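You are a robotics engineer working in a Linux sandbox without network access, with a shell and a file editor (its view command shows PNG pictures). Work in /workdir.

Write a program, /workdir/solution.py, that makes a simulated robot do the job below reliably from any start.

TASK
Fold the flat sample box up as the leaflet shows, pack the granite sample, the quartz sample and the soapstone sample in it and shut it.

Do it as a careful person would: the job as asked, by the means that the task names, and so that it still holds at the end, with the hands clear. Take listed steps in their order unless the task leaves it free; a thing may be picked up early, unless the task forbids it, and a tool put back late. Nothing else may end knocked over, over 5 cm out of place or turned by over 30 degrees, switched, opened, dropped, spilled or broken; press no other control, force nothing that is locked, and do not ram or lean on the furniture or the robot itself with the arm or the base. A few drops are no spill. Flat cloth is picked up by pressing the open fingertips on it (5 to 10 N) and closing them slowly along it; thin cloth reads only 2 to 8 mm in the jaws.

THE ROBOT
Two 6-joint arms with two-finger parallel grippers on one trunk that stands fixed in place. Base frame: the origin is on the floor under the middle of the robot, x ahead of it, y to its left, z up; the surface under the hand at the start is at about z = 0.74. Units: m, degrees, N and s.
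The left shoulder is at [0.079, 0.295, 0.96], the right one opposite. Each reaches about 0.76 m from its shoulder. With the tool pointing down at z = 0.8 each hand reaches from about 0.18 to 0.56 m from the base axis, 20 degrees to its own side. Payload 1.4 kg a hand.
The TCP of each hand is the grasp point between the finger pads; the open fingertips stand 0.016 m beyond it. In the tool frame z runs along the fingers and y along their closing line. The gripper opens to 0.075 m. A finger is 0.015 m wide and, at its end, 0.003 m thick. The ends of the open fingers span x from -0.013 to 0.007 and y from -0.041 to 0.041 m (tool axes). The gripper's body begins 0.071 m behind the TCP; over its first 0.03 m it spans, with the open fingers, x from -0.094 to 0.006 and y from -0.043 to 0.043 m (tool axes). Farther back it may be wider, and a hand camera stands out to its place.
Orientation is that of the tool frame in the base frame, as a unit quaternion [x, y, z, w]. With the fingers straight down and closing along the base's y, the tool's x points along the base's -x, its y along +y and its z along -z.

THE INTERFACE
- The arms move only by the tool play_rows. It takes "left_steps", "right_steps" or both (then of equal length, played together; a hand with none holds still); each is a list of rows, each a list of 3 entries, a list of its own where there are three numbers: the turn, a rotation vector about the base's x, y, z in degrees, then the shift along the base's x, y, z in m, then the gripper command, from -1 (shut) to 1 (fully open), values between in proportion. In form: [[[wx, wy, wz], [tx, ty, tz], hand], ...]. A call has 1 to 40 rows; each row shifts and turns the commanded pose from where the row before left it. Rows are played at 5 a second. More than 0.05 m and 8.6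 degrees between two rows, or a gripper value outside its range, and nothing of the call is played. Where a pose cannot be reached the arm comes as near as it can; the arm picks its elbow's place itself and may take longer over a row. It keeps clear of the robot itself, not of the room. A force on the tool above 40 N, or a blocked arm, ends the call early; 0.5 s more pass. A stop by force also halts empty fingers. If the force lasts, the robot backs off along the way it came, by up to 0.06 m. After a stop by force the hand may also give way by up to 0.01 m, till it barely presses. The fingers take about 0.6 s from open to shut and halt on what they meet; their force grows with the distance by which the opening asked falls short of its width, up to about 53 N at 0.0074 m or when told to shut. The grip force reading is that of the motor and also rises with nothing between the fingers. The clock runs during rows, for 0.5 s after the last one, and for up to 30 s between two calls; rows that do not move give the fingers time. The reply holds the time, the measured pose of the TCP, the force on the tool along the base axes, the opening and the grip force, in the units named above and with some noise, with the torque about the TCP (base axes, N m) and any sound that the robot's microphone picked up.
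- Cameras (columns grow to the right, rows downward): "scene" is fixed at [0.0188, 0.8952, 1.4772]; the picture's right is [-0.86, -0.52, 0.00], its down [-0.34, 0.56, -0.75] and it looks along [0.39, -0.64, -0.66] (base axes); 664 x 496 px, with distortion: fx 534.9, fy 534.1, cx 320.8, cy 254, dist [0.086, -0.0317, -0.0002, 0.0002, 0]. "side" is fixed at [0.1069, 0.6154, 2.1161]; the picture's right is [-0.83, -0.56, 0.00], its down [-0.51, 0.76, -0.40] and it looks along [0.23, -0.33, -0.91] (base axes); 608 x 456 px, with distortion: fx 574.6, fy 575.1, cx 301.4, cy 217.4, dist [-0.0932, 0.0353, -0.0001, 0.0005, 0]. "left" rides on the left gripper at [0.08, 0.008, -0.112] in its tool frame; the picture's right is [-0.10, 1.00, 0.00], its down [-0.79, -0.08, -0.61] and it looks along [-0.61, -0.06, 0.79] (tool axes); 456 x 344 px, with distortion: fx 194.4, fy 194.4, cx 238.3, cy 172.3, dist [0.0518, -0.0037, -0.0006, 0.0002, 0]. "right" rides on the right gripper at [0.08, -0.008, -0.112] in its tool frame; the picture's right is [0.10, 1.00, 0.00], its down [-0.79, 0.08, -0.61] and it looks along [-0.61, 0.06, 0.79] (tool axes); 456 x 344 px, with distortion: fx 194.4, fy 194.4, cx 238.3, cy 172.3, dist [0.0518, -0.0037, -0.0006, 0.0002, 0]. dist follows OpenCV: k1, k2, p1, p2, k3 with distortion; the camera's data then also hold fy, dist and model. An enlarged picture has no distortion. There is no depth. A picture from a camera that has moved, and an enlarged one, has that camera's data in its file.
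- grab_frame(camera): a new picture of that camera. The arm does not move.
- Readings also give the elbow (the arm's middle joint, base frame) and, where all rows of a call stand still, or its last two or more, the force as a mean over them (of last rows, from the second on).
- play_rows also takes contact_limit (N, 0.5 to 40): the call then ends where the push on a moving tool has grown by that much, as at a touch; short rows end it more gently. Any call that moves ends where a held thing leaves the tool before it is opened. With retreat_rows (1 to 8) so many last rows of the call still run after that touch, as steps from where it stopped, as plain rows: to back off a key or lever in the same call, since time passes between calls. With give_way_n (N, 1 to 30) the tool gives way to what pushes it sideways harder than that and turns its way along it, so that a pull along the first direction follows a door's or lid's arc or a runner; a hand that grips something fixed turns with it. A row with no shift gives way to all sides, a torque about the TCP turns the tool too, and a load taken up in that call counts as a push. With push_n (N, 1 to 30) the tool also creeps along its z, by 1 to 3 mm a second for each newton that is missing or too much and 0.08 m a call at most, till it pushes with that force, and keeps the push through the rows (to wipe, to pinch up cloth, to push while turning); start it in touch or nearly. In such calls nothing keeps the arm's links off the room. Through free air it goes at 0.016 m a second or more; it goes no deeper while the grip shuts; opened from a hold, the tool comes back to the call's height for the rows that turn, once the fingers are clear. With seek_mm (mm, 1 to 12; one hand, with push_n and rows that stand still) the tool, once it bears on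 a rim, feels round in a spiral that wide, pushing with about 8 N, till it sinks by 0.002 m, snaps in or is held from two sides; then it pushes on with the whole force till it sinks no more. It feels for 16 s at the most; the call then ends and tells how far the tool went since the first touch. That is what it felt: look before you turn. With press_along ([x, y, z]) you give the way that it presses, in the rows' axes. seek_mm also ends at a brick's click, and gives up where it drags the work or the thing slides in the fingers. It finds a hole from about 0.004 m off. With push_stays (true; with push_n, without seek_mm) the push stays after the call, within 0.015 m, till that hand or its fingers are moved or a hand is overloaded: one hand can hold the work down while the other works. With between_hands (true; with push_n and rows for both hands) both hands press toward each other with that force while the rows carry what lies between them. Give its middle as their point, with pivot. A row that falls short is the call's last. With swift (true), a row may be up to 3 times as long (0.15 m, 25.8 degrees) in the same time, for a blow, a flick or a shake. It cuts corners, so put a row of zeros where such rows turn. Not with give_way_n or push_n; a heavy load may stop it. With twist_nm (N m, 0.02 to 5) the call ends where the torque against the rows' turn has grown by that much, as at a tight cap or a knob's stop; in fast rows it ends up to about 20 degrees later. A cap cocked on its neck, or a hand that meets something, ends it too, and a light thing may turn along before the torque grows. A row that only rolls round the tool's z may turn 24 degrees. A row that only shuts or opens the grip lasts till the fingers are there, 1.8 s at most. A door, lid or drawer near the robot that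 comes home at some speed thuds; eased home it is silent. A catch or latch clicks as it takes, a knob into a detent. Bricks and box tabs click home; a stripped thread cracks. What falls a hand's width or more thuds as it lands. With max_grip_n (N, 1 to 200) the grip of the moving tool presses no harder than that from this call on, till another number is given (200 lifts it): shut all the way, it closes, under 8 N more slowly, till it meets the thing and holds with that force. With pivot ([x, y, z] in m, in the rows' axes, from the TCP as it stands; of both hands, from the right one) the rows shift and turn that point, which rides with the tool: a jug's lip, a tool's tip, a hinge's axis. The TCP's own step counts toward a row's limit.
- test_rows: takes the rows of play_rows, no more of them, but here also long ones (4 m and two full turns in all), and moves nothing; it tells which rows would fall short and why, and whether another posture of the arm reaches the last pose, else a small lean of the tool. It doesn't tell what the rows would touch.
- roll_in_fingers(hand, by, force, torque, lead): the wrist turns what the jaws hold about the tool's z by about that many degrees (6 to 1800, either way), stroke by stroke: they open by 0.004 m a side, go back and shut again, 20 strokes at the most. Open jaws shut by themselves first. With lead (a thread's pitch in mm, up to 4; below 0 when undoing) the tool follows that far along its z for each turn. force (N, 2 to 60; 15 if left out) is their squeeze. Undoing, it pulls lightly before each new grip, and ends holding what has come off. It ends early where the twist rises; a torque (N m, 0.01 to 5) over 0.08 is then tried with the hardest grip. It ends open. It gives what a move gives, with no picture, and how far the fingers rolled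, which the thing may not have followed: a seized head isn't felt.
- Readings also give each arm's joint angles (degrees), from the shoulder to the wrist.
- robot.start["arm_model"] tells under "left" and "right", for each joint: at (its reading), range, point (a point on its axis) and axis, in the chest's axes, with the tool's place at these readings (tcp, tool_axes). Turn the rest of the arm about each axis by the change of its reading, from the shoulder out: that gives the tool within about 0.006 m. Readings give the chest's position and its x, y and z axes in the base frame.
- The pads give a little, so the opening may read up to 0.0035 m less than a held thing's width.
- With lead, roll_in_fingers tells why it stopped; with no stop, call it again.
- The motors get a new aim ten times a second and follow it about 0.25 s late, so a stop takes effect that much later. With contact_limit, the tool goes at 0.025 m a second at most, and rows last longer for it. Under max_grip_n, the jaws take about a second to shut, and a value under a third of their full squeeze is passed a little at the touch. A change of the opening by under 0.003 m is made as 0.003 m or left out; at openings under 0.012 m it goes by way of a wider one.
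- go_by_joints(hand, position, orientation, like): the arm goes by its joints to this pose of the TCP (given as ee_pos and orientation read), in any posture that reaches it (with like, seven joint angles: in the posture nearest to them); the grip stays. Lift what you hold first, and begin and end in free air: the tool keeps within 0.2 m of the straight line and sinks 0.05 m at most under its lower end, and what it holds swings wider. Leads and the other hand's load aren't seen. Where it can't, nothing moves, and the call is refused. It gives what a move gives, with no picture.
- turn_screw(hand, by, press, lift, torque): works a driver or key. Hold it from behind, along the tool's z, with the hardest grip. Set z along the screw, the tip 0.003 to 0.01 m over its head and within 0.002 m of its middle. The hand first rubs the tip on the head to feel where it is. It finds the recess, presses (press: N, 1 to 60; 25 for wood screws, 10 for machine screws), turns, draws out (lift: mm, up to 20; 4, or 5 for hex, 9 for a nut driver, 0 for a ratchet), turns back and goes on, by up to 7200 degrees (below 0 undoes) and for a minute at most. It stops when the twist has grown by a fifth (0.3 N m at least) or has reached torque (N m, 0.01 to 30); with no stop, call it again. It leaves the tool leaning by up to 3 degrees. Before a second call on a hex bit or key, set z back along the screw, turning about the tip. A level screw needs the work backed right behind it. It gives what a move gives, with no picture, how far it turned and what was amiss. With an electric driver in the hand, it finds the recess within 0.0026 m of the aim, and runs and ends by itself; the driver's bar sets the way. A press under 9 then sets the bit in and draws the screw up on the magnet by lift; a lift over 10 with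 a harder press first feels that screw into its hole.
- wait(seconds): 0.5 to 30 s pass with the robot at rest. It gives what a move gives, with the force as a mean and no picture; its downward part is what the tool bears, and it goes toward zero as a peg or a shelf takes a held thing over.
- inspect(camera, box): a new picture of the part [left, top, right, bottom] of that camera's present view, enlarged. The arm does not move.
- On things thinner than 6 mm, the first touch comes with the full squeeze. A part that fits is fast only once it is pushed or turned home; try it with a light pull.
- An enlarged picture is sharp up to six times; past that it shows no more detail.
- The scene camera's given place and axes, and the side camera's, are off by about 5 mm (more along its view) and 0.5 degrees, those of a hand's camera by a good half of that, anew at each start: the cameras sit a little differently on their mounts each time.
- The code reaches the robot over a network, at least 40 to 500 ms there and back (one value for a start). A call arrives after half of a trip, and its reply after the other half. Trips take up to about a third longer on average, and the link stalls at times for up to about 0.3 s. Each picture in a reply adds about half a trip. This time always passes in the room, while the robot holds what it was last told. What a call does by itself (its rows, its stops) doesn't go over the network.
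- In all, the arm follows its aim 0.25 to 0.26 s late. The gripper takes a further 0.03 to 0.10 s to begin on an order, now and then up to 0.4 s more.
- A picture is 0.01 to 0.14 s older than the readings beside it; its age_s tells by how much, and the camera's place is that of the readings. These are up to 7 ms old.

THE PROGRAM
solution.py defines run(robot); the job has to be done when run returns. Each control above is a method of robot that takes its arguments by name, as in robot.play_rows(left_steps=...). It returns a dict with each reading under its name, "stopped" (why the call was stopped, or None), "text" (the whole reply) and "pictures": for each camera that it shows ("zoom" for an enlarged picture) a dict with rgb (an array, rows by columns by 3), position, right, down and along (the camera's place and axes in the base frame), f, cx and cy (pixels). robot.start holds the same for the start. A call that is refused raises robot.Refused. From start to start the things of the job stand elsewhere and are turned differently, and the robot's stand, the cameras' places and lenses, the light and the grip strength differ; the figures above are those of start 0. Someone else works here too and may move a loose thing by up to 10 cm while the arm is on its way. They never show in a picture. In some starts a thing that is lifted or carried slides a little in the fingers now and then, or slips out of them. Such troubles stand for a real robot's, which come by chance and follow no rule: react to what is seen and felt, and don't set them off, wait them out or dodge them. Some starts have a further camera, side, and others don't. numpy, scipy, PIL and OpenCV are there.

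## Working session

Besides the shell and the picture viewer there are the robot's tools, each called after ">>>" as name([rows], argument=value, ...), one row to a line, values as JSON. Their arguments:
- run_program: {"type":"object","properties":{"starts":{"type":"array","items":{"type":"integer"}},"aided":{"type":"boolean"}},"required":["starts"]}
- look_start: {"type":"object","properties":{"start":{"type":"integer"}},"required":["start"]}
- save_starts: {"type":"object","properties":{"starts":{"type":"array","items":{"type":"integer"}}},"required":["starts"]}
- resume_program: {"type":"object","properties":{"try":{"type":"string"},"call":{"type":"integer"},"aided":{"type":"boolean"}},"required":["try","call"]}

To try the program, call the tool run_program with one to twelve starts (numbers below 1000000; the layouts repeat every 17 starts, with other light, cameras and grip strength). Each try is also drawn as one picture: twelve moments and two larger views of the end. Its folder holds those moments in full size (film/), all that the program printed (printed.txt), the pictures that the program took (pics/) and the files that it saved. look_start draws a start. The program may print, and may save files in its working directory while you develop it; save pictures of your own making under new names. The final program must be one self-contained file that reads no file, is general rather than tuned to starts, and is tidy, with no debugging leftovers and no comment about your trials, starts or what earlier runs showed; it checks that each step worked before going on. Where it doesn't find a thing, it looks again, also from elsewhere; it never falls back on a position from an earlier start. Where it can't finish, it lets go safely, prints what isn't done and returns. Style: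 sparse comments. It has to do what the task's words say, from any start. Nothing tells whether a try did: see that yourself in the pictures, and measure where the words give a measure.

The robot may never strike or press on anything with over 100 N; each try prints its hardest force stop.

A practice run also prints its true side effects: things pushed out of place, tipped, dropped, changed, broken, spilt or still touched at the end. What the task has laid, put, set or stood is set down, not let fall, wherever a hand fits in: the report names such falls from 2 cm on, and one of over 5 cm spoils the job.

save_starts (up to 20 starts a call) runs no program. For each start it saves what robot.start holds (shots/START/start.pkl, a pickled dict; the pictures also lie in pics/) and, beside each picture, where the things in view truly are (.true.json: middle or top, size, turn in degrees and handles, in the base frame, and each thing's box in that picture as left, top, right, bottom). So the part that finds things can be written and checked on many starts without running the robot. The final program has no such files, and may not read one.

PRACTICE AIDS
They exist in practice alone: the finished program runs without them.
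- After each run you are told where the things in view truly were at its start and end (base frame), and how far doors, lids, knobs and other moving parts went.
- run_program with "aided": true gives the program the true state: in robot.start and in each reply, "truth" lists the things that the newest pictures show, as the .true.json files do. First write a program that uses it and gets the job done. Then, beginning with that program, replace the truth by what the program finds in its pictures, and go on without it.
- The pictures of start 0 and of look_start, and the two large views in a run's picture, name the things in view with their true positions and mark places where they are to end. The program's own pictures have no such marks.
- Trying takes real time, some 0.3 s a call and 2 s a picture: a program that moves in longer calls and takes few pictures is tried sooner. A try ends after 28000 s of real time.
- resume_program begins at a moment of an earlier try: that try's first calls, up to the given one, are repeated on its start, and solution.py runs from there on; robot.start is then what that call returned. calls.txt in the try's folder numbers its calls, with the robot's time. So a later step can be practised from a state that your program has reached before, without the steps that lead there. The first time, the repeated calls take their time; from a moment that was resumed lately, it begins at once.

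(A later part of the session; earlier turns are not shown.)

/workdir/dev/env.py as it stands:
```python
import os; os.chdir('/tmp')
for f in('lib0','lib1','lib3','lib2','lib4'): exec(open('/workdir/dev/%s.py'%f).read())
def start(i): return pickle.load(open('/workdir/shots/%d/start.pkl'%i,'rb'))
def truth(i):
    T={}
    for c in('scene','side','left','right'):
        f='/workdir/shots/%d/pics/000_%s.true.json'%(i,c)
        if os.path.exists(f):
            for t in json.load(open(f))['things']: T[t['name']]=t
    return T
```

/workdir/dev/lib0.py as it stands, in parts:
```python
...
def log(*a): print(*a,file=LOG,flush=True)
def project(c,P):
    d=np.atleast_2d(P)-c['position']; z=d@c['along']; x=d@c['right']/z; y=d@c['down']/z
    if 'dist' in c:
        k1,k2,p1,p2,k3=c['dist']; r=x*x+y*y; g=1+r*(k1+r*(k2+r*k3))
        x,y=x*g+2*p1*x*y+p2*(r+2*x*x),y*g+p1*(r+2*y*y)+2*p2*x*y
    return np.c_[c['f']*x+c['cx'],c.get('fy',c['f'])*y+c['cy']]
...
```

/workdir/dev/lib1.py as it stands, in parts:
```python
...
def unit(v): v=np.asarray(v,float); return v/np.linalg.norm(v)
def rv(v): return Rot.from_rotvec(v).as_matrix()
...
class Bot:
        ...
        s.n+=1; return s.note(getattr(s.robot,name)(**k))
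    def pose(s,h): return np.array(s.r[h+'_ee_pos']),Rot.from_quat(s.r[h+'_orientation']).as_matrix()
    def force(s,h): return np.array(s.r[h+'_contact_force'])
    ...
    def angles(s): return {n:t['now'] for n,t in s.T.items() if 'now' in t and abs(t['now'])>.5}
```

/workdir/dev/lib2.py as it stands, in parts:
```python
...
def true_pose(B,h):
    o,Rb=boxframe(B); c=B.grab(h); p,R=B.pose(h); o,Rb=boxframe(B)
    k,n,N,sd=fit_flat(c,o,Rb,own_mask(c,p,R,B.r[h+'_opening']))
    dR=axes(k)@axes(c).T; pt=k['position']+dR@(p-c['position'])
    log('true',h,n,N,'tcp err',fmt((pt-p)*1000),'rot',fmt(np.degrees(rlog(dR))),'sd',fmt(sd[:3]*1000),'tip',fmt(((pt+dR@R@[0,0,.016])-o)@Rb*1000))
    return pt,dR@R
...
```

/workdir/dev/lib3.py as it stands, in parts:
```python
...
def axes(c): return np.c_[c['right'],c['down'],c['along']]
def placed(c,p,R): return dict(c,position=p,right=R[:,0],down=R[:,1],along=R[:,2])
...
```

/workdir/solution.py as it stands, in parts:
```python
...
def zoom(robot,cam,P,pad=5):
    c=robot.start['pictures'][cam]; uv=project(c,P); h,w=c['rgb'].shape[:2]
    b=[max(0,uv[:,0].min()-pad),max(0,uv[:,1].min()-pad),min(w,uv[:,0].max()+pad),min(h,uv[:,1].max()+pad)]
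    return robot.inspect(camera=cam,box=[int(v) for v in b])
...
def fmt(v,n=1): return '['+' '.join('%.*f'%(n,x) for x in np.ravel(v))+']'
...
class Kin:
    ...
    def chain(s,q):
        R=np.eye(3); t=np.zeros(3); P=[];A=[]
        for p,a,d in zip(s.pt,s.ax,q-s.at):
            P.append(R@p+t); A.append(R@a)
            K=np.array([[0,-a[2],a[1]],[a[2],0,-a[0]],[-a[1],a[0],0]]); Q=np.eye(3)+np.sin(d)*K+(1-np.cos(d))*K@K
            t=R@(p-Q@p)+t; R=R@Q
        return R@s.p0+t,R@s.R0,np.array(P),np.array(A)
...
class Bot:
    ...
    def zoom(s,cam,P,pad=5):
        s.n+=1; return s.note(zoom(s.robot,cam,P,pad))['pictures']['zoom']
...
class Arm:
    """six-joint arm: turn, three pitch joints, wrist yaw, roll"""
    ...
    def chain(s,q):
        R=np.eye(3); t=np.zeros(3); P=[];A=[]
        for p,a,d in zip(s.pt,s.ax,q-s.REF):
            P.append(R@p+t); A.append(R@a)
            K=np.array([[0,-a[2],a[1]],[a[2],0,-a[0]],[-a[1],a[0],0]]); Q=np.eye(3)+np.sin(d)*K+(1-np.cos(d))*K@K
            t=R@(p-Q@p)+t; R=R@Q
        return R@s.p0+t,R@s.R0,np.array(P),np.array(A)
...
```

View /tmp/a.png

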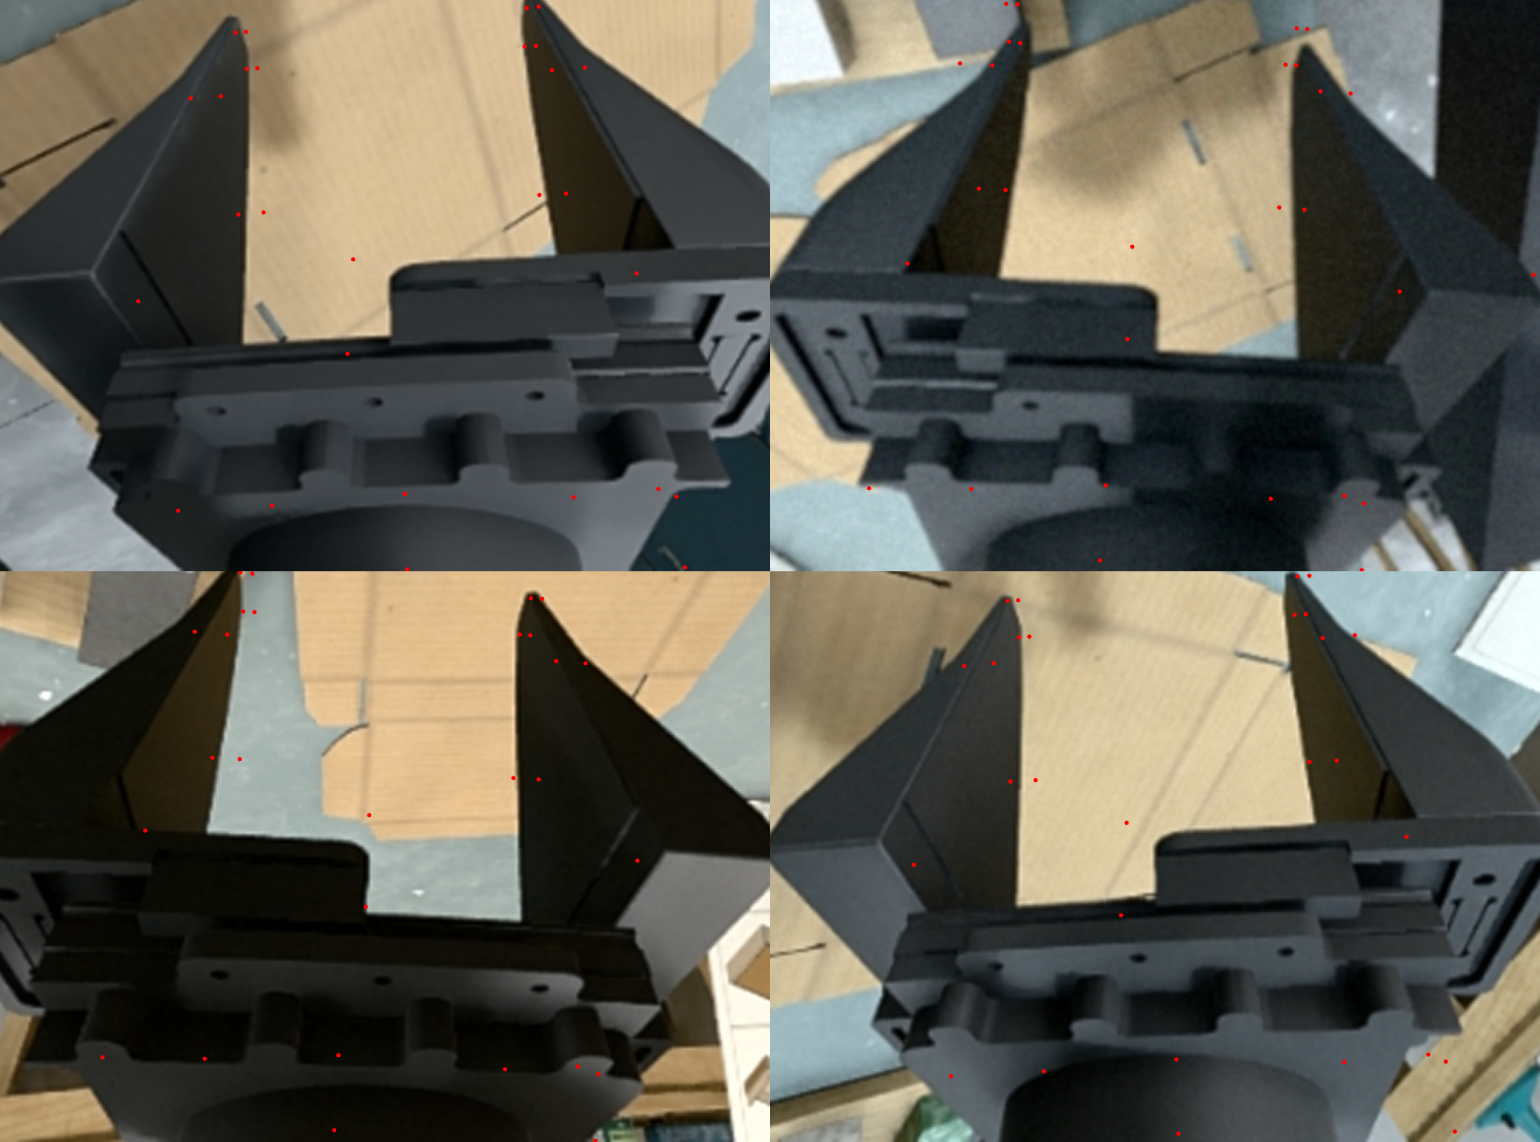

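```bash
cd /workdir; cat > /tmp/t.py <<'E'
exec(open('/workdir/dev/env.py').read())
out=pickle.load(open('/workdir/dev/cal.pkl','rb')); st=start(12); AR={h:Arm(st,h) for h in('left','right')}
def grav(A,q):
    p,R,P,ax=A.chain(q); W=p+R@A.wrist
    pts=[(1,.6,(P[1]+P[2])/2),(2,1.0,(P[2]+P[3])/2),(3,.45,(P[3]+W)/2+(P[4]-W)*.7),(4,.4,W),(5,.75,W+R@[.01,0,.07])]
    return np.array([sum(np.cross(c-P[j],-Z*9.81*m)@ax[j] for k,m,c in pts if k>=j) for j in range(6)])
for s,(L,o,Rb) in out.items():
  for h in AR:
    D=[d for d in L if d['h']==h]; qc=np.array([d['qc'] for d in D]); lag=np.degrees(qc-np.array([d['q'] for d in D]))[1:]; dq=np.degrees(np.diff(qc,axis=0)); G=np.array([grav(AR[h],d['q']) for d in D])[1:]
    o=[]
    for j in range(6):
        k=abs(dq[:,j])>2; M=np.c_[np.sign(dq[k,j]),np.ones(k.sum())]; c=np.linalg.lstsq(M,lag[k,j],rcond=None)[0]; o.append(np.r_[c,(lag[k,j]-M@c).std()])
    o=np.array(o); print(s,h[0],'band',fmt(o[:,0],2),'bias',fmt(o[:,1],2),'sd',fmt(o[:,2],2))
import glob
print(json.load(open(glob.glob('/workdir/runs/018*/pics/*zoom.json')[0])), cv2.imread(glob.glob('/workdir/runs/018*/pics/*zoom.png')[0]).shape)
for f in sorted(glob.glob('/workdir/runs/002*/pics/*zoom.png')): print(cv2.imread(f).shape)
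E
python3 /tmp/t.py; grep -n "inspect" -A1 runs/002_start1/solution.py | head; ls runs/018*/pics | tail -3
```

```text
12 l band [0.29 0.74 0.52 0.51 0.45 0.41] bias [0.04 0.02 0.05 -0.11 -0.01 -0.05] sd [0.13 0.19 0.33 0.29 0.16 0.18]
12 r band [0.28 0.81 0.46 0.32 0.43 0.44] bias [0.14 -0.19 0.15 -0.22 -0.04 0.17] sd [0.13 0.23 0.38 0.30 0.12 0.14]
5 l band [0.21 0.71 0.52 0.39 0.37 0.40] bias [-0.01 0.06 -0.32 0.27 -0.08 -0.18] sd [0.07 0.12 0.20 0.20 0.11 0.11]
5 r band [0.28 0.83 0.64 0.52 0.39 0.46] bias [0.05 -0.08 -0.11 0.07 0.01 0.02] sd [0.06 0.11 0.31 0.35 0.20 0.16]
10 l band [0.20 0.65 0.55 0.46 0.48 0.42] bias [0.13 -0.07 0.06 -0.18 0.00 0.11] sd [0.09 0.24 0.26 0.21 0.14 0.17]
10 r band [0.17 1.00 0.57 0.40 0.42 0.29] bias [-0.04 0.16 -0.44 0.08 -0.07 0.00] sd [0.12 0.22 0.46 0.38 0.17 0.18]
{'position': [0.1532, 0.9806, 1.4522], 'right': [-0.8865, -0.4626, 0.0], 'down': [-0.2687, 0.515, -0.814], 'along': [0.3766, -0.7216, -0.5809], 'f': 1807.6, 'cx': 16.7, 'cy': 50.2, 'age_s': 0.074} (498, 664, 3)
(498, 664, 3)
(498, 664, 3)
(498, 664, 3)
(498, 664, 3)
(498, 664, 3)
(498, 664, 3)
6:        r=robot.inspect(camera='scene',box=b)
7-        print({k:(v if k!='rgb' else v.shape) for k,v in r['pictures']['zoom'].items()})
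139_zoom.png
146_zoom.json
146_zoom.png
```

```bash
cd /workdir; cat > /tmp/t.py <<'E'
exec(open('/workdir/dev/env.py').read())
from scipy.optimize import least_squares
PIC=[]
for i in range(17):
    st=start(i)
    for h in('left','right'):
        c=st['pictures'][h]; p=np.array(st[h+'_ee_pos']); R=Rot.from_quat(st[h+'_orientation']).as_matrix()
        PIC.append((h,placed(c,R.T@(c['position']-p),R.T@axes(c)),cv2.GaussianBlur(c['rgb'].astype(np.float32).mean(2),(0,0),.6),st[h+'_opening']/2,i))
for s in(12,5,10):
    D=pickle.load(open('/workdir/runs/019_start%d/cal.pkl'%s,'rb'))[0]
    for h in('left','right'):
        L=[d for d in D if d['h']==h]; k=[j for j,P in enumerate(PIC) if P[0]==h and P[4]==s][0]
        PIC[k]=PIC[k][:2]+(cv2.GaussianBlur(np.mean([d['pic']['rgb'].mean(2) for d in L],0).astype(np.float32),(0,0),.6),)+PIC[k][3:]
print(np.array([P[1]['position'] for P in PIC])[:12]*1000)
def edges(m,g,h):
    E=[]
    for s in(1,-1):
        E+=[((m[0],s*g,.004),(m[1],s*g,-.03),(-1,0,1)),((.007,s*(g+m[2]),.012),(.007,s*(g+m[3]),-.006),(0,s,0)),((.007,s*(g+m[4]),-.018),(.007,s*(g+m[5]),-.042),(0,s,0)),((m[6],s*(g+.0012),.016),(m[6],s*(g+.0018),.016),(0,0,1))]
    s=1 if h=='left' else -1
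    E.append(((m[7],-s*.022,-.0715),(m[7],-s*.006,-.0715),(0,0,1)))
    P=[];T=[];N=[]
    for a,b,n in E:
        a,b=np.array(a),np.array(b)
        for t in np.linspace(0,1,5): P.append(a+t*(b-a)); T.append(unit(b-a)); N.append(n)
    return np.array(P),np.array(T),np.array(N,float)
m=np.array([-.014,-.048,.003,.006,.009,.019,.006,.007]); xs=np.zeros((len(PIC),6))
cam=lambda c,x: placed(c,c['position']+x[:3]*.003,rv(x[3:]*.005)@axes(c))
for reach in(14,10,6,3,2):
    O=[]
    for (h,c,F,g,i),x in zip(PIC,xs):
        k=cam(c,x); P,T,N=edges(m,g,h); uv=project(k,P); t=project(k,P+T*1e-4)-uv; n=np.c_[t[:,1],-t[:,0]]; n/=np.linalg.norm(n,axis=1)[:,None]; n*=np.sign(((project(k,P+N*1e-4)-uv)*n).sum(1))[:,None]
        s=np.arange(-reach-1,reach+1.01,.25); S=uv[:,None]+s[None,:,None]*n[:,None]; f=map_coordinates(F,[S[...,1],S[...,0]],order=1,mode='nearest'); G=f[:,8:]-f[:,:-8]; j=G.argmax(1)
        O.append((uv+s[4:-4][j,None]*n,n,G.max(1)>12))
    def res(z):
        m=z[:8]/1000; xs=z[8:].reshape(-1,6)
        return np.r_[np.concatenate([((project(cam(c,x),edges(m,g,h)[0])-t)*n).sum(1)*ok for (h,c,F,g,i),x,(t,n,ok) in zip(PIC,xs,O)]),z[8:]*.7]
    sp=np.zeros((len(PIC)*45+len(PIC)*6,8+6*len(PIC))); sp[:len(PIC)*45,:8]=1
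    for j in range(len(PIC)): sp[j*45:j*45+45,8+6*j:14+6*j]=1; sp[len(PIC)*45+6*j:len(PIC)*45+6*j+6,8+6*j:14+6*j]=1
    r=least_squares(res,np.r_[m*1000,xs.ravel()],loss='cauchy',f_scale=max(.7,reach/4),jac_sparsity=sp,max_nfev=15); m=r.x[:8]/1000; xs=r.x[8:].reshape(-1,6); print(reach,m*1000,np.median(abs(r.fun[:45*34])))
print(xs.mean(0),xs.std(0)); print(np.median(r.fun[:45*34].reshape(34,9,5),0))
for P,x in zip(PIC,xs):
    if P[4] in(12,5,10): print(P[4],P[0],fmt(x[:3]*3),fmt(np.degrees(x[3:]*.005),2))
E
python3 /tmp/t.py
```

```text
[[  80.7171    7.8205 -111.7815]
 [  80.0464   -7.4664 -112.6139]
 [  79.8958    7.7533 -111.3314]
 [  80.1584   -8.0754 -112.089 ]
 [  80.3328    7.5865 -111.5655]
 [  80.4264   -7.6232 -111.8275]
 [  79.5323    7.3675 -111.4808]
 [  79.8938   -8.2692 -111.9121]
 [  80.4623    7.5818 -111.4489]
 [  80.6543   -7.9794 -111.8999]
 [  79.6328    7.5885 -111.6656]
 [  80.0768   -7.9415 -112.1662]]
14 [-12.637  -45.8058   2.9409   6.2448   9.9616  20.042    5.7987   4.4193] 0.3882622106507182
10 [-12.3729 -44.2376   2.7581   6.0236   9.7596  19.8093   6.4411   4.3879] 0.2007128927719081
6 [-12.5052 -43.3474   2.7315   5.9393   9.6458  19.7337   6.3942   4.4959] 0.2143256583317009
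3 [-12.8188 -42.8224   2.6942   5.9128   9.6157  19.6966   6.4149   4.5599] 0.20354543914505766
2 [-13.0731 -42.2434   2.6782   5.9051   9.5844  19.6685   6.3699   4.5889] 0.2041849598591977
[-0.2681  0.227   0.7637 -0.0183  0.0842 -0.0581] [0.8707 0.471  0.856  0.0985 0.1644 0.1275]
[[-0.476  -0.2451  0.1982  1.0826  1.5142]
 [ 0.0127  0.0016  0.0161  0.0172  0.023 ]
 [-0.0095 -0.0065 -0.0335 -0.034  -0.0509]
 [-0.0073 -0.0073  0.0094 -0.004  -0.004 ]
 [-0.5759 -0.2524  0.3267  0.873   1.5597]
 [-0.0003 -0.0031  0.0093  0.0138  0.0148]
 [-0.0028 -0.0102  0.021   0.0033  0.0084]
 [-0.034  -0.0394 -0.0577 -0.0684 -0.0488]
 [ 0.     -0.2505  0.1189 -0.1323  0.1848]]
5 left [0.1 -0.9 1.0] [0.00 0.00 0.06]
5 right [-4.2 1.9 3.3] [-0.05 -0.03 0.02]
10 left [-0.8 2.0 -1.8] [-0.02 -0.03 -0.04]
10 right [0.4 -0.2 4.6] [0.00 0.07 0.00]
12 left [-6.7 1.6 1.3] [-0.06 -0.12 0.01]
12 right [4.2 -1.8 -0.5] [0.01 0.11 0.05]
```

```bash
cd /workdir; sed -i "s/jac_sparsity=sp,max_nfev=15/jac_sparsity=sp,max_nfev=25,tr_options=dict(atol=1e-12,btol=1e-12,maxiter=2000)/; s/z\[8:\]\*.7\]/z[8:]*.3]/" /tmp/t.py; time python3 /tmp/t.py | tail -20
```

```text
10 [-16.7756 -38.6461   1.7319   4.9587   8.388   18.443    4.9695   3.0336] 0.16302681799077712
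6 [-15.0241 -37.0027   1.3354   4.5644   7.3927  17.4659   3.9302  -1.2574] 0.12040396776376888
3 [-14.5337 -36.9751   1.4689   4.9942   7.9095  17.9998   4.3536  -0.4157] 0.10511594665579904
2 [-14.7545 -37.14     1.4418   4.8605   7.7685  17.8383   4.2461  -0.4496] 0.08991293540043968
[-0.5646  0.1783  0.1494 -0.1859  0.034  -0.1674] [0.8819 0.4832 0.9538 0.4385 0.6634 0.759 ]
[[ 0.0402 -0.0358 -0.048   0.0086 -0.0107]
 [ 0.1129 -0.1088 -0.0187  0.0125  0.0085]
 [ 0.0184 -0.0038 -0.0099  0.0024 -0.0154]
 [ 0.0308  0.0174  0.0176  0.0148 -0.0168]
 [ 0.0445 -0.1989  0.0206 -0.0437  0.2039]
 [ 0.088  -0.1629  0.0159  0.0057  0.0064]
 [ 0.0111  0.0028 -0.0044  0.0132  0.0178]
 [-0.003  -0.0107 -0.0108 -0.0093 -0.0142]
 [ 0.     -0.1859  0.1249 -0.1316  0.2478]]
5 left [-0.7 0.0 -1.2] [0.23 0.03 0.40]
5 right [-5.0 1.9 1.0] [-0.03 0.01 -0.05]
10 left [-1.1 2.3 -4.1] [-0.00 -0.23 0.14]
10 right [-0.3 -0.1 2.7] [0.04 -0.02 -0.01]
12 left [-7.1 2.3 -0.9] [-0.06 -0.34 0.40]
12 right [3.1 -2.2 -2.9] [-0.13 0.26 -0.11]
real	0m23.643s
user	0m23.040s
sys	0m0.236s
```

```bash
mkdir -p /workdir/src; cd /workdir/src; cat > a_geom.py <<'E'
"""Fold the flat sample box, pack the three stone samples and shut it."""
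import itertools

import cv2
import numpy as np
from scipy.spatial import cKDTree
from scipy.spatial.transform import Rotation

X, Y, Z = np.eye(3)
TABLE = 0.74
SIDE = {'left': -1, 'right': 1}


class Trouble(Exception):
    pass


def unit(v):
    v = np.asarray(v, float)
    return v / np.linalg.norm(v, axis=-1, keepdims=True)


def norm(v):
    return np.linalg.norm(v, axis=-1)


def sin(deg):
    return np.sin(np.radians(deg))


def cos(deg):
    return np.cos(np.radians(deg))


def wrap(deg, period=360):
    return (deg + period / 2) % period - period / 2


def rexp(v):
    x, y, z = v
    a = max(np.sqrt(x * x + y * y + z * z), 1e-9)
    K = np.array([[0, -z, y], [z, 0, -x], [-y, x, 0]]) / a
    return np.eye(3) + np.sin(a) * K + (1 - np.cos(a)) * K @ K


def rlog(R):
    return Rotation.from_matrix(R).as_rotvec()


def rot(axis, deg):
    return rexp(unit(axis) * np.radians(deg))


def frame(z, y):
    z = unit(z)
    y = unit(y - z * (y @ z))
    return np.c_[np.cross(y, z), y, z]


def grid(*axes):
    return np.array(list(itertools.product(*axes)), float)


def inside(poly, P):
    a, b = poly, np.roll(poly, -1, 0)
    x, y = P[:, :1], P[:, 1:2]
    cut = a[:, 0] + (b[:, 0] - a[:, 0]) * (y - a[:, 1]) / (b[:, 1] - a[:, 1] + 1e-12)
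    return (((a[:, 1] > y) != (b[:, 1] > y)) & (x < cut)).sum(1) % 2 == 1


DOWN = frame(-Z, Y)


E
cat > b_arm.py <<'E'
# ---------------------------------------------------------------- arm model

SERVO = np.array([80., 80., 80., 10., 10., 10.])                # N m / rad
GEAR = np.radians([.12, .12, .12, .5, .5, .5])                  # rad / N m, unseen by the motors
PLAY = np.radians([.2, .04, .02, .05, .1, .05])
FRICTION = np.radians([.25, .78, .55, .43, .42, .41])
TIP = 0.016


def hand_blocks(opening):
    """Convex blocks of the gripper in the tool frame, eight corners each."""
    def block(*levels):
        return np.vstack([grid(xs, ys, [z]) for z, xs, ys in levels]) / 1000
    g = opening * 500
    blocks = []
    for s in (1, -1):
        end = (16, (-7, 7), (s * g, s * (g + 3)))
        waist = (-12, (-30, 7), (s * g, s * (g + 7)))
        root = (-58, (-80, 7), (s * g, s * (g + 23)))
        rack = [(z, (-95, 7), (s * (g - 42), s * (g + 24))) for z in (-58, -72)]
        blocks += [block(end, waist), block(waist, root), block(*rack)]
    blocks.append(block(*[(z, (-94, 7), (-48, 48)) for z in (-71, -90)]))
    blocks.append(block(*[(z, (-74, -14), (-30, 30)) for z in (-90, -195)]))
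    blocks.append(block((-92, (-14, 102), (-26, 26)), (-140, (-14, 102), (-26, 26))))
    return blocks


def cloud(blocks, spacing=.018):
    points = []
    for b in blocks:
        sizes = [norm(b[4] - b[0]), norm(b[6] - b[4]), norm(b[5] - b[4])]
        w = grid(*[np.linspace(0, 1, int(s / spacing) + 2) for s in sizes])
        w = w[((w == 0) | (w == 1)).any(1)]
        points.append(np.where(grid(*[(0, 1)] * 3)[None], w[:, None], 1 - w[:, None]).prod(2) @ b)
    return np.vstack(points)


class Arm:
    """Base turn, three pitch joints, wrist yaw and roll."""
    HOME = np.radians([0, 0, 90, 0, 90, 0])

    def __init__(self, start, hand):
        model = start['arm_model'][hand]
        self.joints = [i for i, a in enumerate(model['axis']) if norm(a) > .5]
        chest, origin = np.array(start['chest axes']).T, np.array(start['chest position'])
        self.limits = np.radians(model['range'])[self.joints]
        self.zero = np.radians(model['at'])[self.joints]
        self.points = np.array(model['point'])[self.joints] @ chest.T + origin
        self.axes = unit(np.array(model['axis'])[self.joints]) @ chest.T
        self.p0, self.R0 = chest @ model['tcp'] + origin, chest @ np.array(model['tool_axes']).T
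        p, R, P, A = self.chain(self.HOME)
        p[1] = P[:, 1] = P[0, 1]
        self.zero, self.p0, self.R0, self.points, self.axes = self.HOME, p, np.round(R), P, np.round(A)
        self.wrist = self.R0.T @ (np.array([P[4, 0], P[0, 1], P[3, 2]]) - p)
        fore = P[3] - P[2]
        self.lengths = P[2, 2] - P[1, 2], norm(fore), P[4, 0] - P[3, 0]
        self.kink = np.arctan2(fore[2], fore[0])

    def chain(self, q):
        R, t, P, A = np.eye(3), np.zeros(3), [], []
        for p, a, d in zip(self.points, self.axes, q - self.zero):
            P.append(R @ p + t)
            A.append(R @ a)
            Q = rexp(a * d)
            t, R = R @ (p - Q @ p) + t, R @ Q
        return R @ self.p0 + t, R @ self.R0, np.array(P), np.array(A)

    def fk(self, q):
        return self.chain(q)[:2]

    def ik(self, p, R):
        """Joint angles and the margin (degrees) to the nearest limit, negative when out of reach."""
        l1, l2, l3 = self.lengths
        W, z = p + R @ self.wrist, R[:, 2]
        d = W - self.points[0]
        r = unit([d[0], d[1], 0])
        yaw = np.arcsin(np.clip(z[1] * r[0] - z[0] * r[1], -1, 1))
        pitch = (np.arctan2(-z[2], z @ r) + np.pi / 2) % (2 * np.pi) - np.pi / 2
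        a = d @ r - (self.points[1, 0] - self.points[0, 0]) - l3 * np.cos(pitch)
        b = W[2] - self.points[1, 2] + l3 * np.sin(pitch)
        c = (a * a + b * b - l1 * l1 - l2 * l2) / (2 * l1 * l2)
        elbow = np.arccos(np.clip(c, -1, 1))
        q2 = np.arctan2(a, b) - np.arctan2(l2 * np.sin(elbow), l1 + l2 * np.cos(elbow))
        q3 = elbow + self.kink
        n = r * np.sin(pitch) + Z * np.cos(pitch)
        roll = np.arctan2(n @ R[:, 1], -n @ R[:, 0])
        q = np.array([np.arctan2(r[1], r[0]) * self.axes[0, 2], q2, q3, pitch - q2 - q3 + np.pi / 2,
                      np.pi / 2 + yaw * self.axes[4, 2], roll * self.axes[5, 0]])
        margin = np.degrees(min((q - self.limits[:, 0]).min(), (self.limits[:, 1] - q).min(), (elbow - .25) / 2))
        return q, margin if c < 1 else min(margin, 100 * (.92 - c))

    def torque(self, q, force, at=TIP * Z):
        p, R, P, A = self.chain(q)
        return (np.cross(p + R @ at - P, force) * A).sum(1)

    def sag(self, q):
        p, R, P, A = self.chain(q)
        W = p + R @ self.wrist
        centres = np.array([P[0], (P[1] + P[2]) / 2, (P[2] + P[3]) / 2, (P[3] + P[4]) / 2, W, W + R @ [.01, 0, .07]])
        weights = np.array([0, 6, 10, 4.5, 4, 7.5])
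        moments = np.cumsum((centres * weights[:, None])[::-1], 0)[::-1] - P * np.cumsum(weights[::-1])[::-1, None]
        return GEAR * (moments[:, 0] * A[:, 1] - moments[:, 1] * A[:, 0])

    def link_blocks(self, q):
        p, R, P, A = self.chain(q)
        W = p + R @ self.wrist
        blocks = []
        for a, b, across, r in ((P[1], P[2], A[1], .045), (P[2], P[3], A[1], .042), (P[3], P[4], A[1], .036),
                                (W, W + A[4] * .09, A[1], .034)):
            e = frame(b - a, across)
            blocks.append(np.vstack([c + grid((-r, r), (-r, r), [0]) @ e.T for c in (a, b)]))
        return blocks


E
cat > c_card.py <<'E'
# ---------------------------------------------------------------- the blank
# Box frame: u to the right, v toward the lid, origin under the middle of the floor panel.

THICK = 0.003


def cut_pattern():
    def both(half):
        return half + [(-u, v) for u, v in half[::-1]]
    panels = {
        'floor': ('', (0, 0), (1, 0), both([(96.2, -81.5), (96.2, 81.5)])),
        'front': ('floor', (0, -81.5), (-1, 0), both([(97.7, -125.3), (97.7, -87), (96.2, -81.5)])),
        'top': ('front', (0, -125.3), (-1, 0), both([(93.5, -131.3), (93.5, -125.3)])),
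        'inner': ('top', (0, -131.3), (-1, 0),
                  both([(35.5, -173), (38.6, -176), (68.2, -176), (71.3, -173), (90.3, -173), (93.5, -131.3)])),
        'back': ('floor', (0, 81.5), (1, 0), both([(96.2, 81.5), (96.2, 125)])),
        'lid': ('back', (0, 125), (1, 0), both([(92.4, 125), (92.4, 277)])),
        'flap': ('lid', (0, 277), (1, 0), both([(87.3, 277), (75, 311)]))}
    for name, s in SIDE.items():
        for part, parent, pivot, axis, outline in (
                ('', 'floor', (96.2, 0), (0, -s), [(96.2, -78.6), (139, -78.6), (139, 78.6), (96.2, 78.6)]),
                (' front ear', name, (118.5, -78.6), (-1, 0),
                 [(100, -134.3), (127, -134.3), (137, -115), (137, -78.6), (100, -78.6)]),
                (' back ear', name, (118.5, 78.6), (1, 0),
                 [(99.8, 78.6), (137, 78.6), (137, 108), (127, 127.7), (99.8, 127.7)]),
                (' wing', 'lid', (92.4, 205), (0, -s),
                 [(92.4, 130.8), (99.5, 132.3), (105, 135.9), (112, 143.3), (119.4, 154.5), (126.4, 168),
                  (126.4, 256), (92.4, 270)])):
            panels[name + part] = parent, (s * pivot[0], pivot[1]), axis, [(s * u, v) for u, v in outline][::s]
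    names = list(panels)
    parent, pivot, axis, outline = zip(*panels.values())
    return (names, [names.index(p) if p else -1 for p in parent], np.c_[np.array(pivot) / 1000, np.zeros(len(names))],
            np.c_[np.array(axis), np.zeros(len(names))], [np.array(o) / 1000 for o in outline])


NAMES, PARENT, PIVOT, AXIS, OUTLINE = cut_pattern()
PANEL = {name: i for i, name in enumerate(NAMES)}
SLOTS = [np.array([(s * 34.5, -78), (s * 34.5, -73), (s * 71.7, -73), (s * 71.7, -78)][::s]) / 1000 for s in (1, -1)]
CARRIED_BY = np.eye(len(NAMES))
for _i in range(1, len(NAMES)):
    CARRIED_BY[_i] += CARRIED_BY[PARENT[_i]]


def rim_pieces(length=.011):
    """Short pieces of all panel borders: panel, middle, outward normal, half length, hinge (0 for a cut edge)."""
    pieces = []
    for i, outline in enumerate(OUTLINE):
        for poly in [outline] + (SLOTS if i == 0 else []):
            for a, b in zip(poly, np.roll(poly, -1, 0)):
                span = norm(b - a)
                n, t = round(span / length), (b - a) / span
                for k in range(n):
                    p, out = a + (b - a) * (k + .5) / n, np.array([t[1], -t[0]])
                    mates = [max(i, j) for j in range(len(NAMES)) if (PARENT[j] == i or PARENT[i] == j)
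                             and inside(OUTLINE[j], (p + out * .0005)[None])[0]]
                    pieces.append((i, np.r_[p, 0], np.r_[out, 0], .4 * span / n, max(mates, default=0)))
    return [np.array(column) for column in zip(*pieces)]


RIM_PANEL, RIM_POINT, RIM_NORMAL, RIM_HALF, RIM_HINGE = rim_pieces()


class Box:
    """The card in one state: position (3), tilt (2), yaw and the fold angles, in radians."""

    def __init__(self, state):
        self.state = np.array(state)
        self.p, self.yaw = self.state[:3], np.degrees(state[5])
        self.R = rexp([state[3], state[4], 0]) @ rexp(Z * state[5])
        self.u, self.v, self.up = self.R.T
        self.angle = dict(zip(NAMES[1:], np.degrees(state[6:])))
        Rs, ts = [self.R], [self.p + self.up * THICK / 2]
        for i in range(1, len(NAMES)):
            R, Q = Rs[PARENT[i]], rexp(AXIS[i] * state[5 + i])
            Rs.append(R @ Q)
            ts.append(ts[PARENT[i]] + R @ (PIVOT[i] - Q @ PIVOT[i]))
        self.Rs, self.ts = np.array(Rs), np.array(ts)
        self.pivots = np.einsum('nij,nj->ni', self.Rs, PIVOT) + self.ts
        self.axes = np.einsum('nij,nj->ni', self.Rs, AXIS)

    def at(self, u, v, z=0.):
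        return self.p + self.R @ [u, v, z]

    def on(self, name, u, v, z=0.):
        """A point of the flat pattern as its panel now stands."""
        return self.Rs[PANEL[name]] @ [u, v, z] + self.ts[PANEL[name]]

    def hinge(self, name):
        """Middle and axis of a crease, and the way its panel points when flat."""
        i = PANEL[name]
        return self.pivots[i], self.axes[i], np.cross(self.Rs[PARENT[i]][:, 2], self.axes[i])

    def folded(self, angles):
        state = self.state.copy()
        for name, deg in angles.items():
            state[5 + PANEL[name]] = np.radians(deg)
        return Box(state)

    def rim(self):
        return np.einsum('nij,nj->ni', self.Rs[RIM_PANEL], RIM_POINT) + self.ts[RIM_PANEL]

    def depth(self, eye, rays):
        """Distance along unit rays to the first panel that they meet."""
        nearest = np.full(len(rays), np.inf)
        for R, t, outline in zip(self.Rs, self.ts, OUTLINE):
            e, d = (eye - t) @ R, rays @ R
            s = (np.sign(e[2]) * THICK / 2 - e[2]) / (d[:, 2] + 1e-12)
            flat = e[:2] + d[:, :2] * s[:, None]
            k = np.flatnonzero((s > 0) & (s < nearest) & (flat > outline.min(0)).all(1) & (flat < outline.max(0)).all(1))
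            k = k[inside(outline, flat[k])]
            nearest[k] = s[k]
        return nearest

    def distance(self, P, skip=()):
        """Smallest distance from the points to the card."""
        least = 1.
        for name, R, t, outline in zip(NAMES, self.Rs, self.ts, OUTLINE):
            if name not in skip:
                Q = (P - t) @ R
                beside = np.maximum(np.maximum(outline.min(0) - Q[:, :2], Q[:, :2] - outline.max(0)), 0)
                least = min(least, np.sqrt((beside ** 2).sum(1) + Q[:, 2] ** 2).min())
        return least - THICK / 2


E
cat > d_vision.py <<'E'
# ---------------------------------------------------------------- pictures

class View:
    """An undistorted picture with its pinhole camera."""

    def __init__(self, picture):
        self.f, self.centre = picture['f'], np.array([picture['cx'], picture['cy']])
        self.p = np.array(picture['position'], float)
        self.R = Rotation.from_matrix(np.c_[picture['right'], picture['down'], picture['along']]).as_matrix()
        rgb = np.ascontiguousarray(picture['rgb'][..., :3])
        self.size = np.array(rgb.shape[1::-1])
        self.blind = np.zeros(rgb.shape[:2], np.uint8)
        if picture.get('dist') is not None:
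            K = np.array([[self.f, 0, self.centre[0]], [0, self.f, self.centre[1]], [0, 0, 1]])
            lens = K.copy()
            lens[1, 1] = picture.get('fy', self.f)
            maps = cv2.initUndistortRectifyMap(lens, np.array(picture['dist']), None, K, tuple(self.size), cv2.CV_32FC1)
            rgb = cv2.remap(rgb, *maps, cv2.INTER_CUBIC, borderMode=cv2.BORDER_REPLICATE)
            self.blind = cv2.remap(self.blind, *maps, cv2.INTER_NEAREST, borderValue=1)
        self.rgb = rgb
        soft = cv2.GaussianBlur(rgb.astype(np.float32), (0, 0), .6)
        self.light = np.log(soft.mean(2) + 25)
        self.warmth = (soft[..., 0] - soft[..., 2]) / (soft.sum(2) + 120)

    def project(self, P):
        Q = (P - self.p) @ self.R
        return Q[..., :2] / np.maximum(Q[..., 2:], .01) * self.f + self.centre

    def rays(self, uv):
        return unit(np.c_[(uv - self.centre) / self.f, np.ones(len(uv))]) @ self.R.T

    def sample(self, image, uv):
        flat = uv.reshape(len(uv), -1, 2).astype(np.float32)
        values = cv2.remap(image, flat, None, cv2.INTER_LINEAR, borderMode=cv2.BORDER_REPLICATE)
        return values.reshape(uv.shape[:-1] + image.shape[2:])

    def sees(self, P):
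        uv = self.project(P)
        ok = ((P - self.p) @ self.R[:, 2] > .03) & (uv > 3).all(-1) & (uv < self.size - 4).all(-1)
        i = np.clip(uv, 0, self.size - 1).astype(int)
        return ok & (self.blind[i[..., 1], i[..., 0]] == 0)

    def cover(self, blocks, pad):
        for block in blocks:
            depth = (block - self.p) @ self.R[:, 2]
            if depth.max() > .02:
                hull = cv2.convexHull(np.clip(self.project(block), -9000, 9000).astype(np.int32))
                cv2.fillConvexPoly(self.blind, hull, 1)
                cv2.polylines(self.blind, [hull], True, 1, int(2 * pad * self.f / max(depth.mean(), .1)) + 1)

    def across(self, P, along, outward):
        """Picture normals of edges, and how a shift of their points shows along those."""
        uv = self.project(P)
        t = unit(self.project(P + along * 1e-4) - uv + 1e-9)
        n = np.c_[t[:, 1], -t[:, 0]]
        Q = (P - self.p) @ self.R
        gain = np.c_[n, -(n * Q[:, :2]).sum(1) / Q[:, 2]] @ self.R.T * (self.f / Q[:, 2:])
        flip = np.where((gain * outward).sum(1) < 0, -1, 1)[:, None]
        return uv, n * flip, gain * flip


def peaks(response, offsets, reach):
    """Best peak of each row near offset zero: its place and strength."""
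    j = (response[:, 1:-1] * np.exp(-.5 * (offsets[1:-1] / reach[:, None]) ** 2)).argmax(1) + 1
    i = np.arange(len(j))
    a, b, c = response[i, j - 1], response[i, j], response[i, j + 1]
    fine = np.clip((a - c) / np.minimum(a - 2 * b + c, -1e-6), -1, 1) / 2
    return offsets[j] + fine * (offsets[1] - offsets[0]), b


def finger_outline(hand, opening):
    """Silhouette of the gripper as its own camera sees it: points, directions, outward normals."""
    g, k = opening * 500, -SIDE[hand]
    lines = [((-.45, -k * 22, -71.5), (-.45, -k * 6, -71.5), (0, 0, 1))]
    for s in (1, -1):
        lines += [((-14.75, s * g, 4), (-37.1, s * g, -30), (-1, 0, 1)),
                  ((7, s * (g + 1.44), 12), (7, s * (g + 4.86), -6), (0, s, 0)),
                  ((7, s * (g + 7.77), -18), (7, s * (g + 17.84), -42), (0, s, 0)),
                  ((4.25, s * (g + 1.2), 16), (4.25, s * (g + 1.8), 16), (0, 0, 1))]
    a, b, n = np.repeat(np.array(lines), 5, 0).transpose(1, 0, 2)
    return (a + (b - a) * np.tile(np.linspace(0, 1, 5), len(lines))[:, None]) / 1000, unit(b - a), n


E
```

```text
(no output)
```

```bash
cd /workdir; cat > /tmp/t.py <<'E'
exec(open('/workdir/dev/env.py').read())
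out=pickle.load(open('/workdir/dev/cal.pkl','rb')); st=start(12); AR={h:Arm(st,h) for h in('left','right')}
for s,(L,o,Rb) in out.items():
  for h in AR:
    D=[d for d in L if d['h']==h]; A=AR[h]
    e=np.degrees([d['q']-d['qr'] for d in D]); m1=np.array([d['cp'] for d in D]); m2=[];r1=[];r2=[];w=[]
    for d in D:
        p,R=A.chain(d['qr'])[:2]; m2.append(R.T@(d['p']+d['R']@d['cp']-p)); r1.append(rlog(d['cR']@D[0]['cR'].T)); r2.append(rlog(R.T@d['R']@d['cR']@D[0]['cR'].T)); w.append(d['p']-p)
    print(s,h[0],'ik-read',fmt(e.mean(0),2),fmt(e.std(0),2),'mount sd ee',fmt(m1.std(0)*1000,2),fmt(np.degrees(np.std(r1,0)),2),'joints',fmt(np.std(m2,0)*1000,2),fmt(np.degrees(np.std(r2,0)),2),fmt(np.mean(m2,0)*1000,2),fmt(np.mean(w,0)*1000,2),fmt(np.std(w,0)*1000,2))
E
python3 /tmp/t.py
```

```text
12 l ik-read [-0.00 -0.03 0.08 -0.05 0.01 0.00] [0.04 0.05 0.07 0.06 0.05 0.05] mount sd ee [0.46 0.33 0.22] [0.04 0.06 0.04] joints [0.41 0.19 0.19] [0.04 0.05 0.05] [81.34 7.77 -110.60] [-0.17 0.12 -0.09] [0.29 0.17 0.17]
12 r ik-read [0.00 0.03 -0.03 -0.03 0.01 -0.03] [0.04 0.07 0.12 0.09 0.07 0.07] mount sd ee [0.22 0.36 0.19] [0.05 0.04 0.05] joints [0.22 0.25 0.26] [0.03 0.05 0.05] [80.21 -7.82 -111.95] [0.14 0.10 -0.12] [0.21 0.20 0.25]
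5 l ik-read [-0.02 -0.05 0.07 -0.04 0.01 -0.01] [0.03 0.06 0.05 0.07 0.05 0.06] mount sd ee [0.29 0.31 0.16] [0.05 0.06 0.05] joints [0.30 0.20 0.20] [0.04 0.05 0.05] [79.93 7.70 -111.55] [-0.21 0.05 -0.08] [0.22 0.19 0.22]
5 r ik-read [0.02 0.05 -0.09 0.06 0.00 -0.01] [0.03 0.07 0.10 0.10 0.05 0.05] mount sd ee [0.24 0.28 0.20] [0.05 0.06 0.05] joints [0.24 0.21 0.23] [0.04 0.05 0.04] [80.14 -8.10 -111.96] [0.01 0.08 -0.06] [0.19 0.26 0.30]
10 l ik-read [-0.00 -0.04 0.05 -0.05 -0.02 0.01] [0.04 0.06 0.07 0.08 0.05 0.08] mount sd ee [0.28 0.31 0.19] [0.04 0.05 0.05] joints [0.29 0.39 0.20] [0.05 0.04 0.04] [80.65 7.82 -111.60] [-0.16 0.05 -0.09] [0.24 0.23 0.19]
10 r ik-read [0.02 -0.04 0.08 -0.04 -0.01 0.03] [0.04 0.05 0.14 0.10 0.06 0.06] mount sd ee [0.47 0.32 0.23] [0.04 0.04 0.05] joints [0.54 0.28 0.29] [0.04 0.04 0.04] [80.09 -7.31 -111.84] [0.04 0.11 -0.06] [0.29 0.17 0.33]
```

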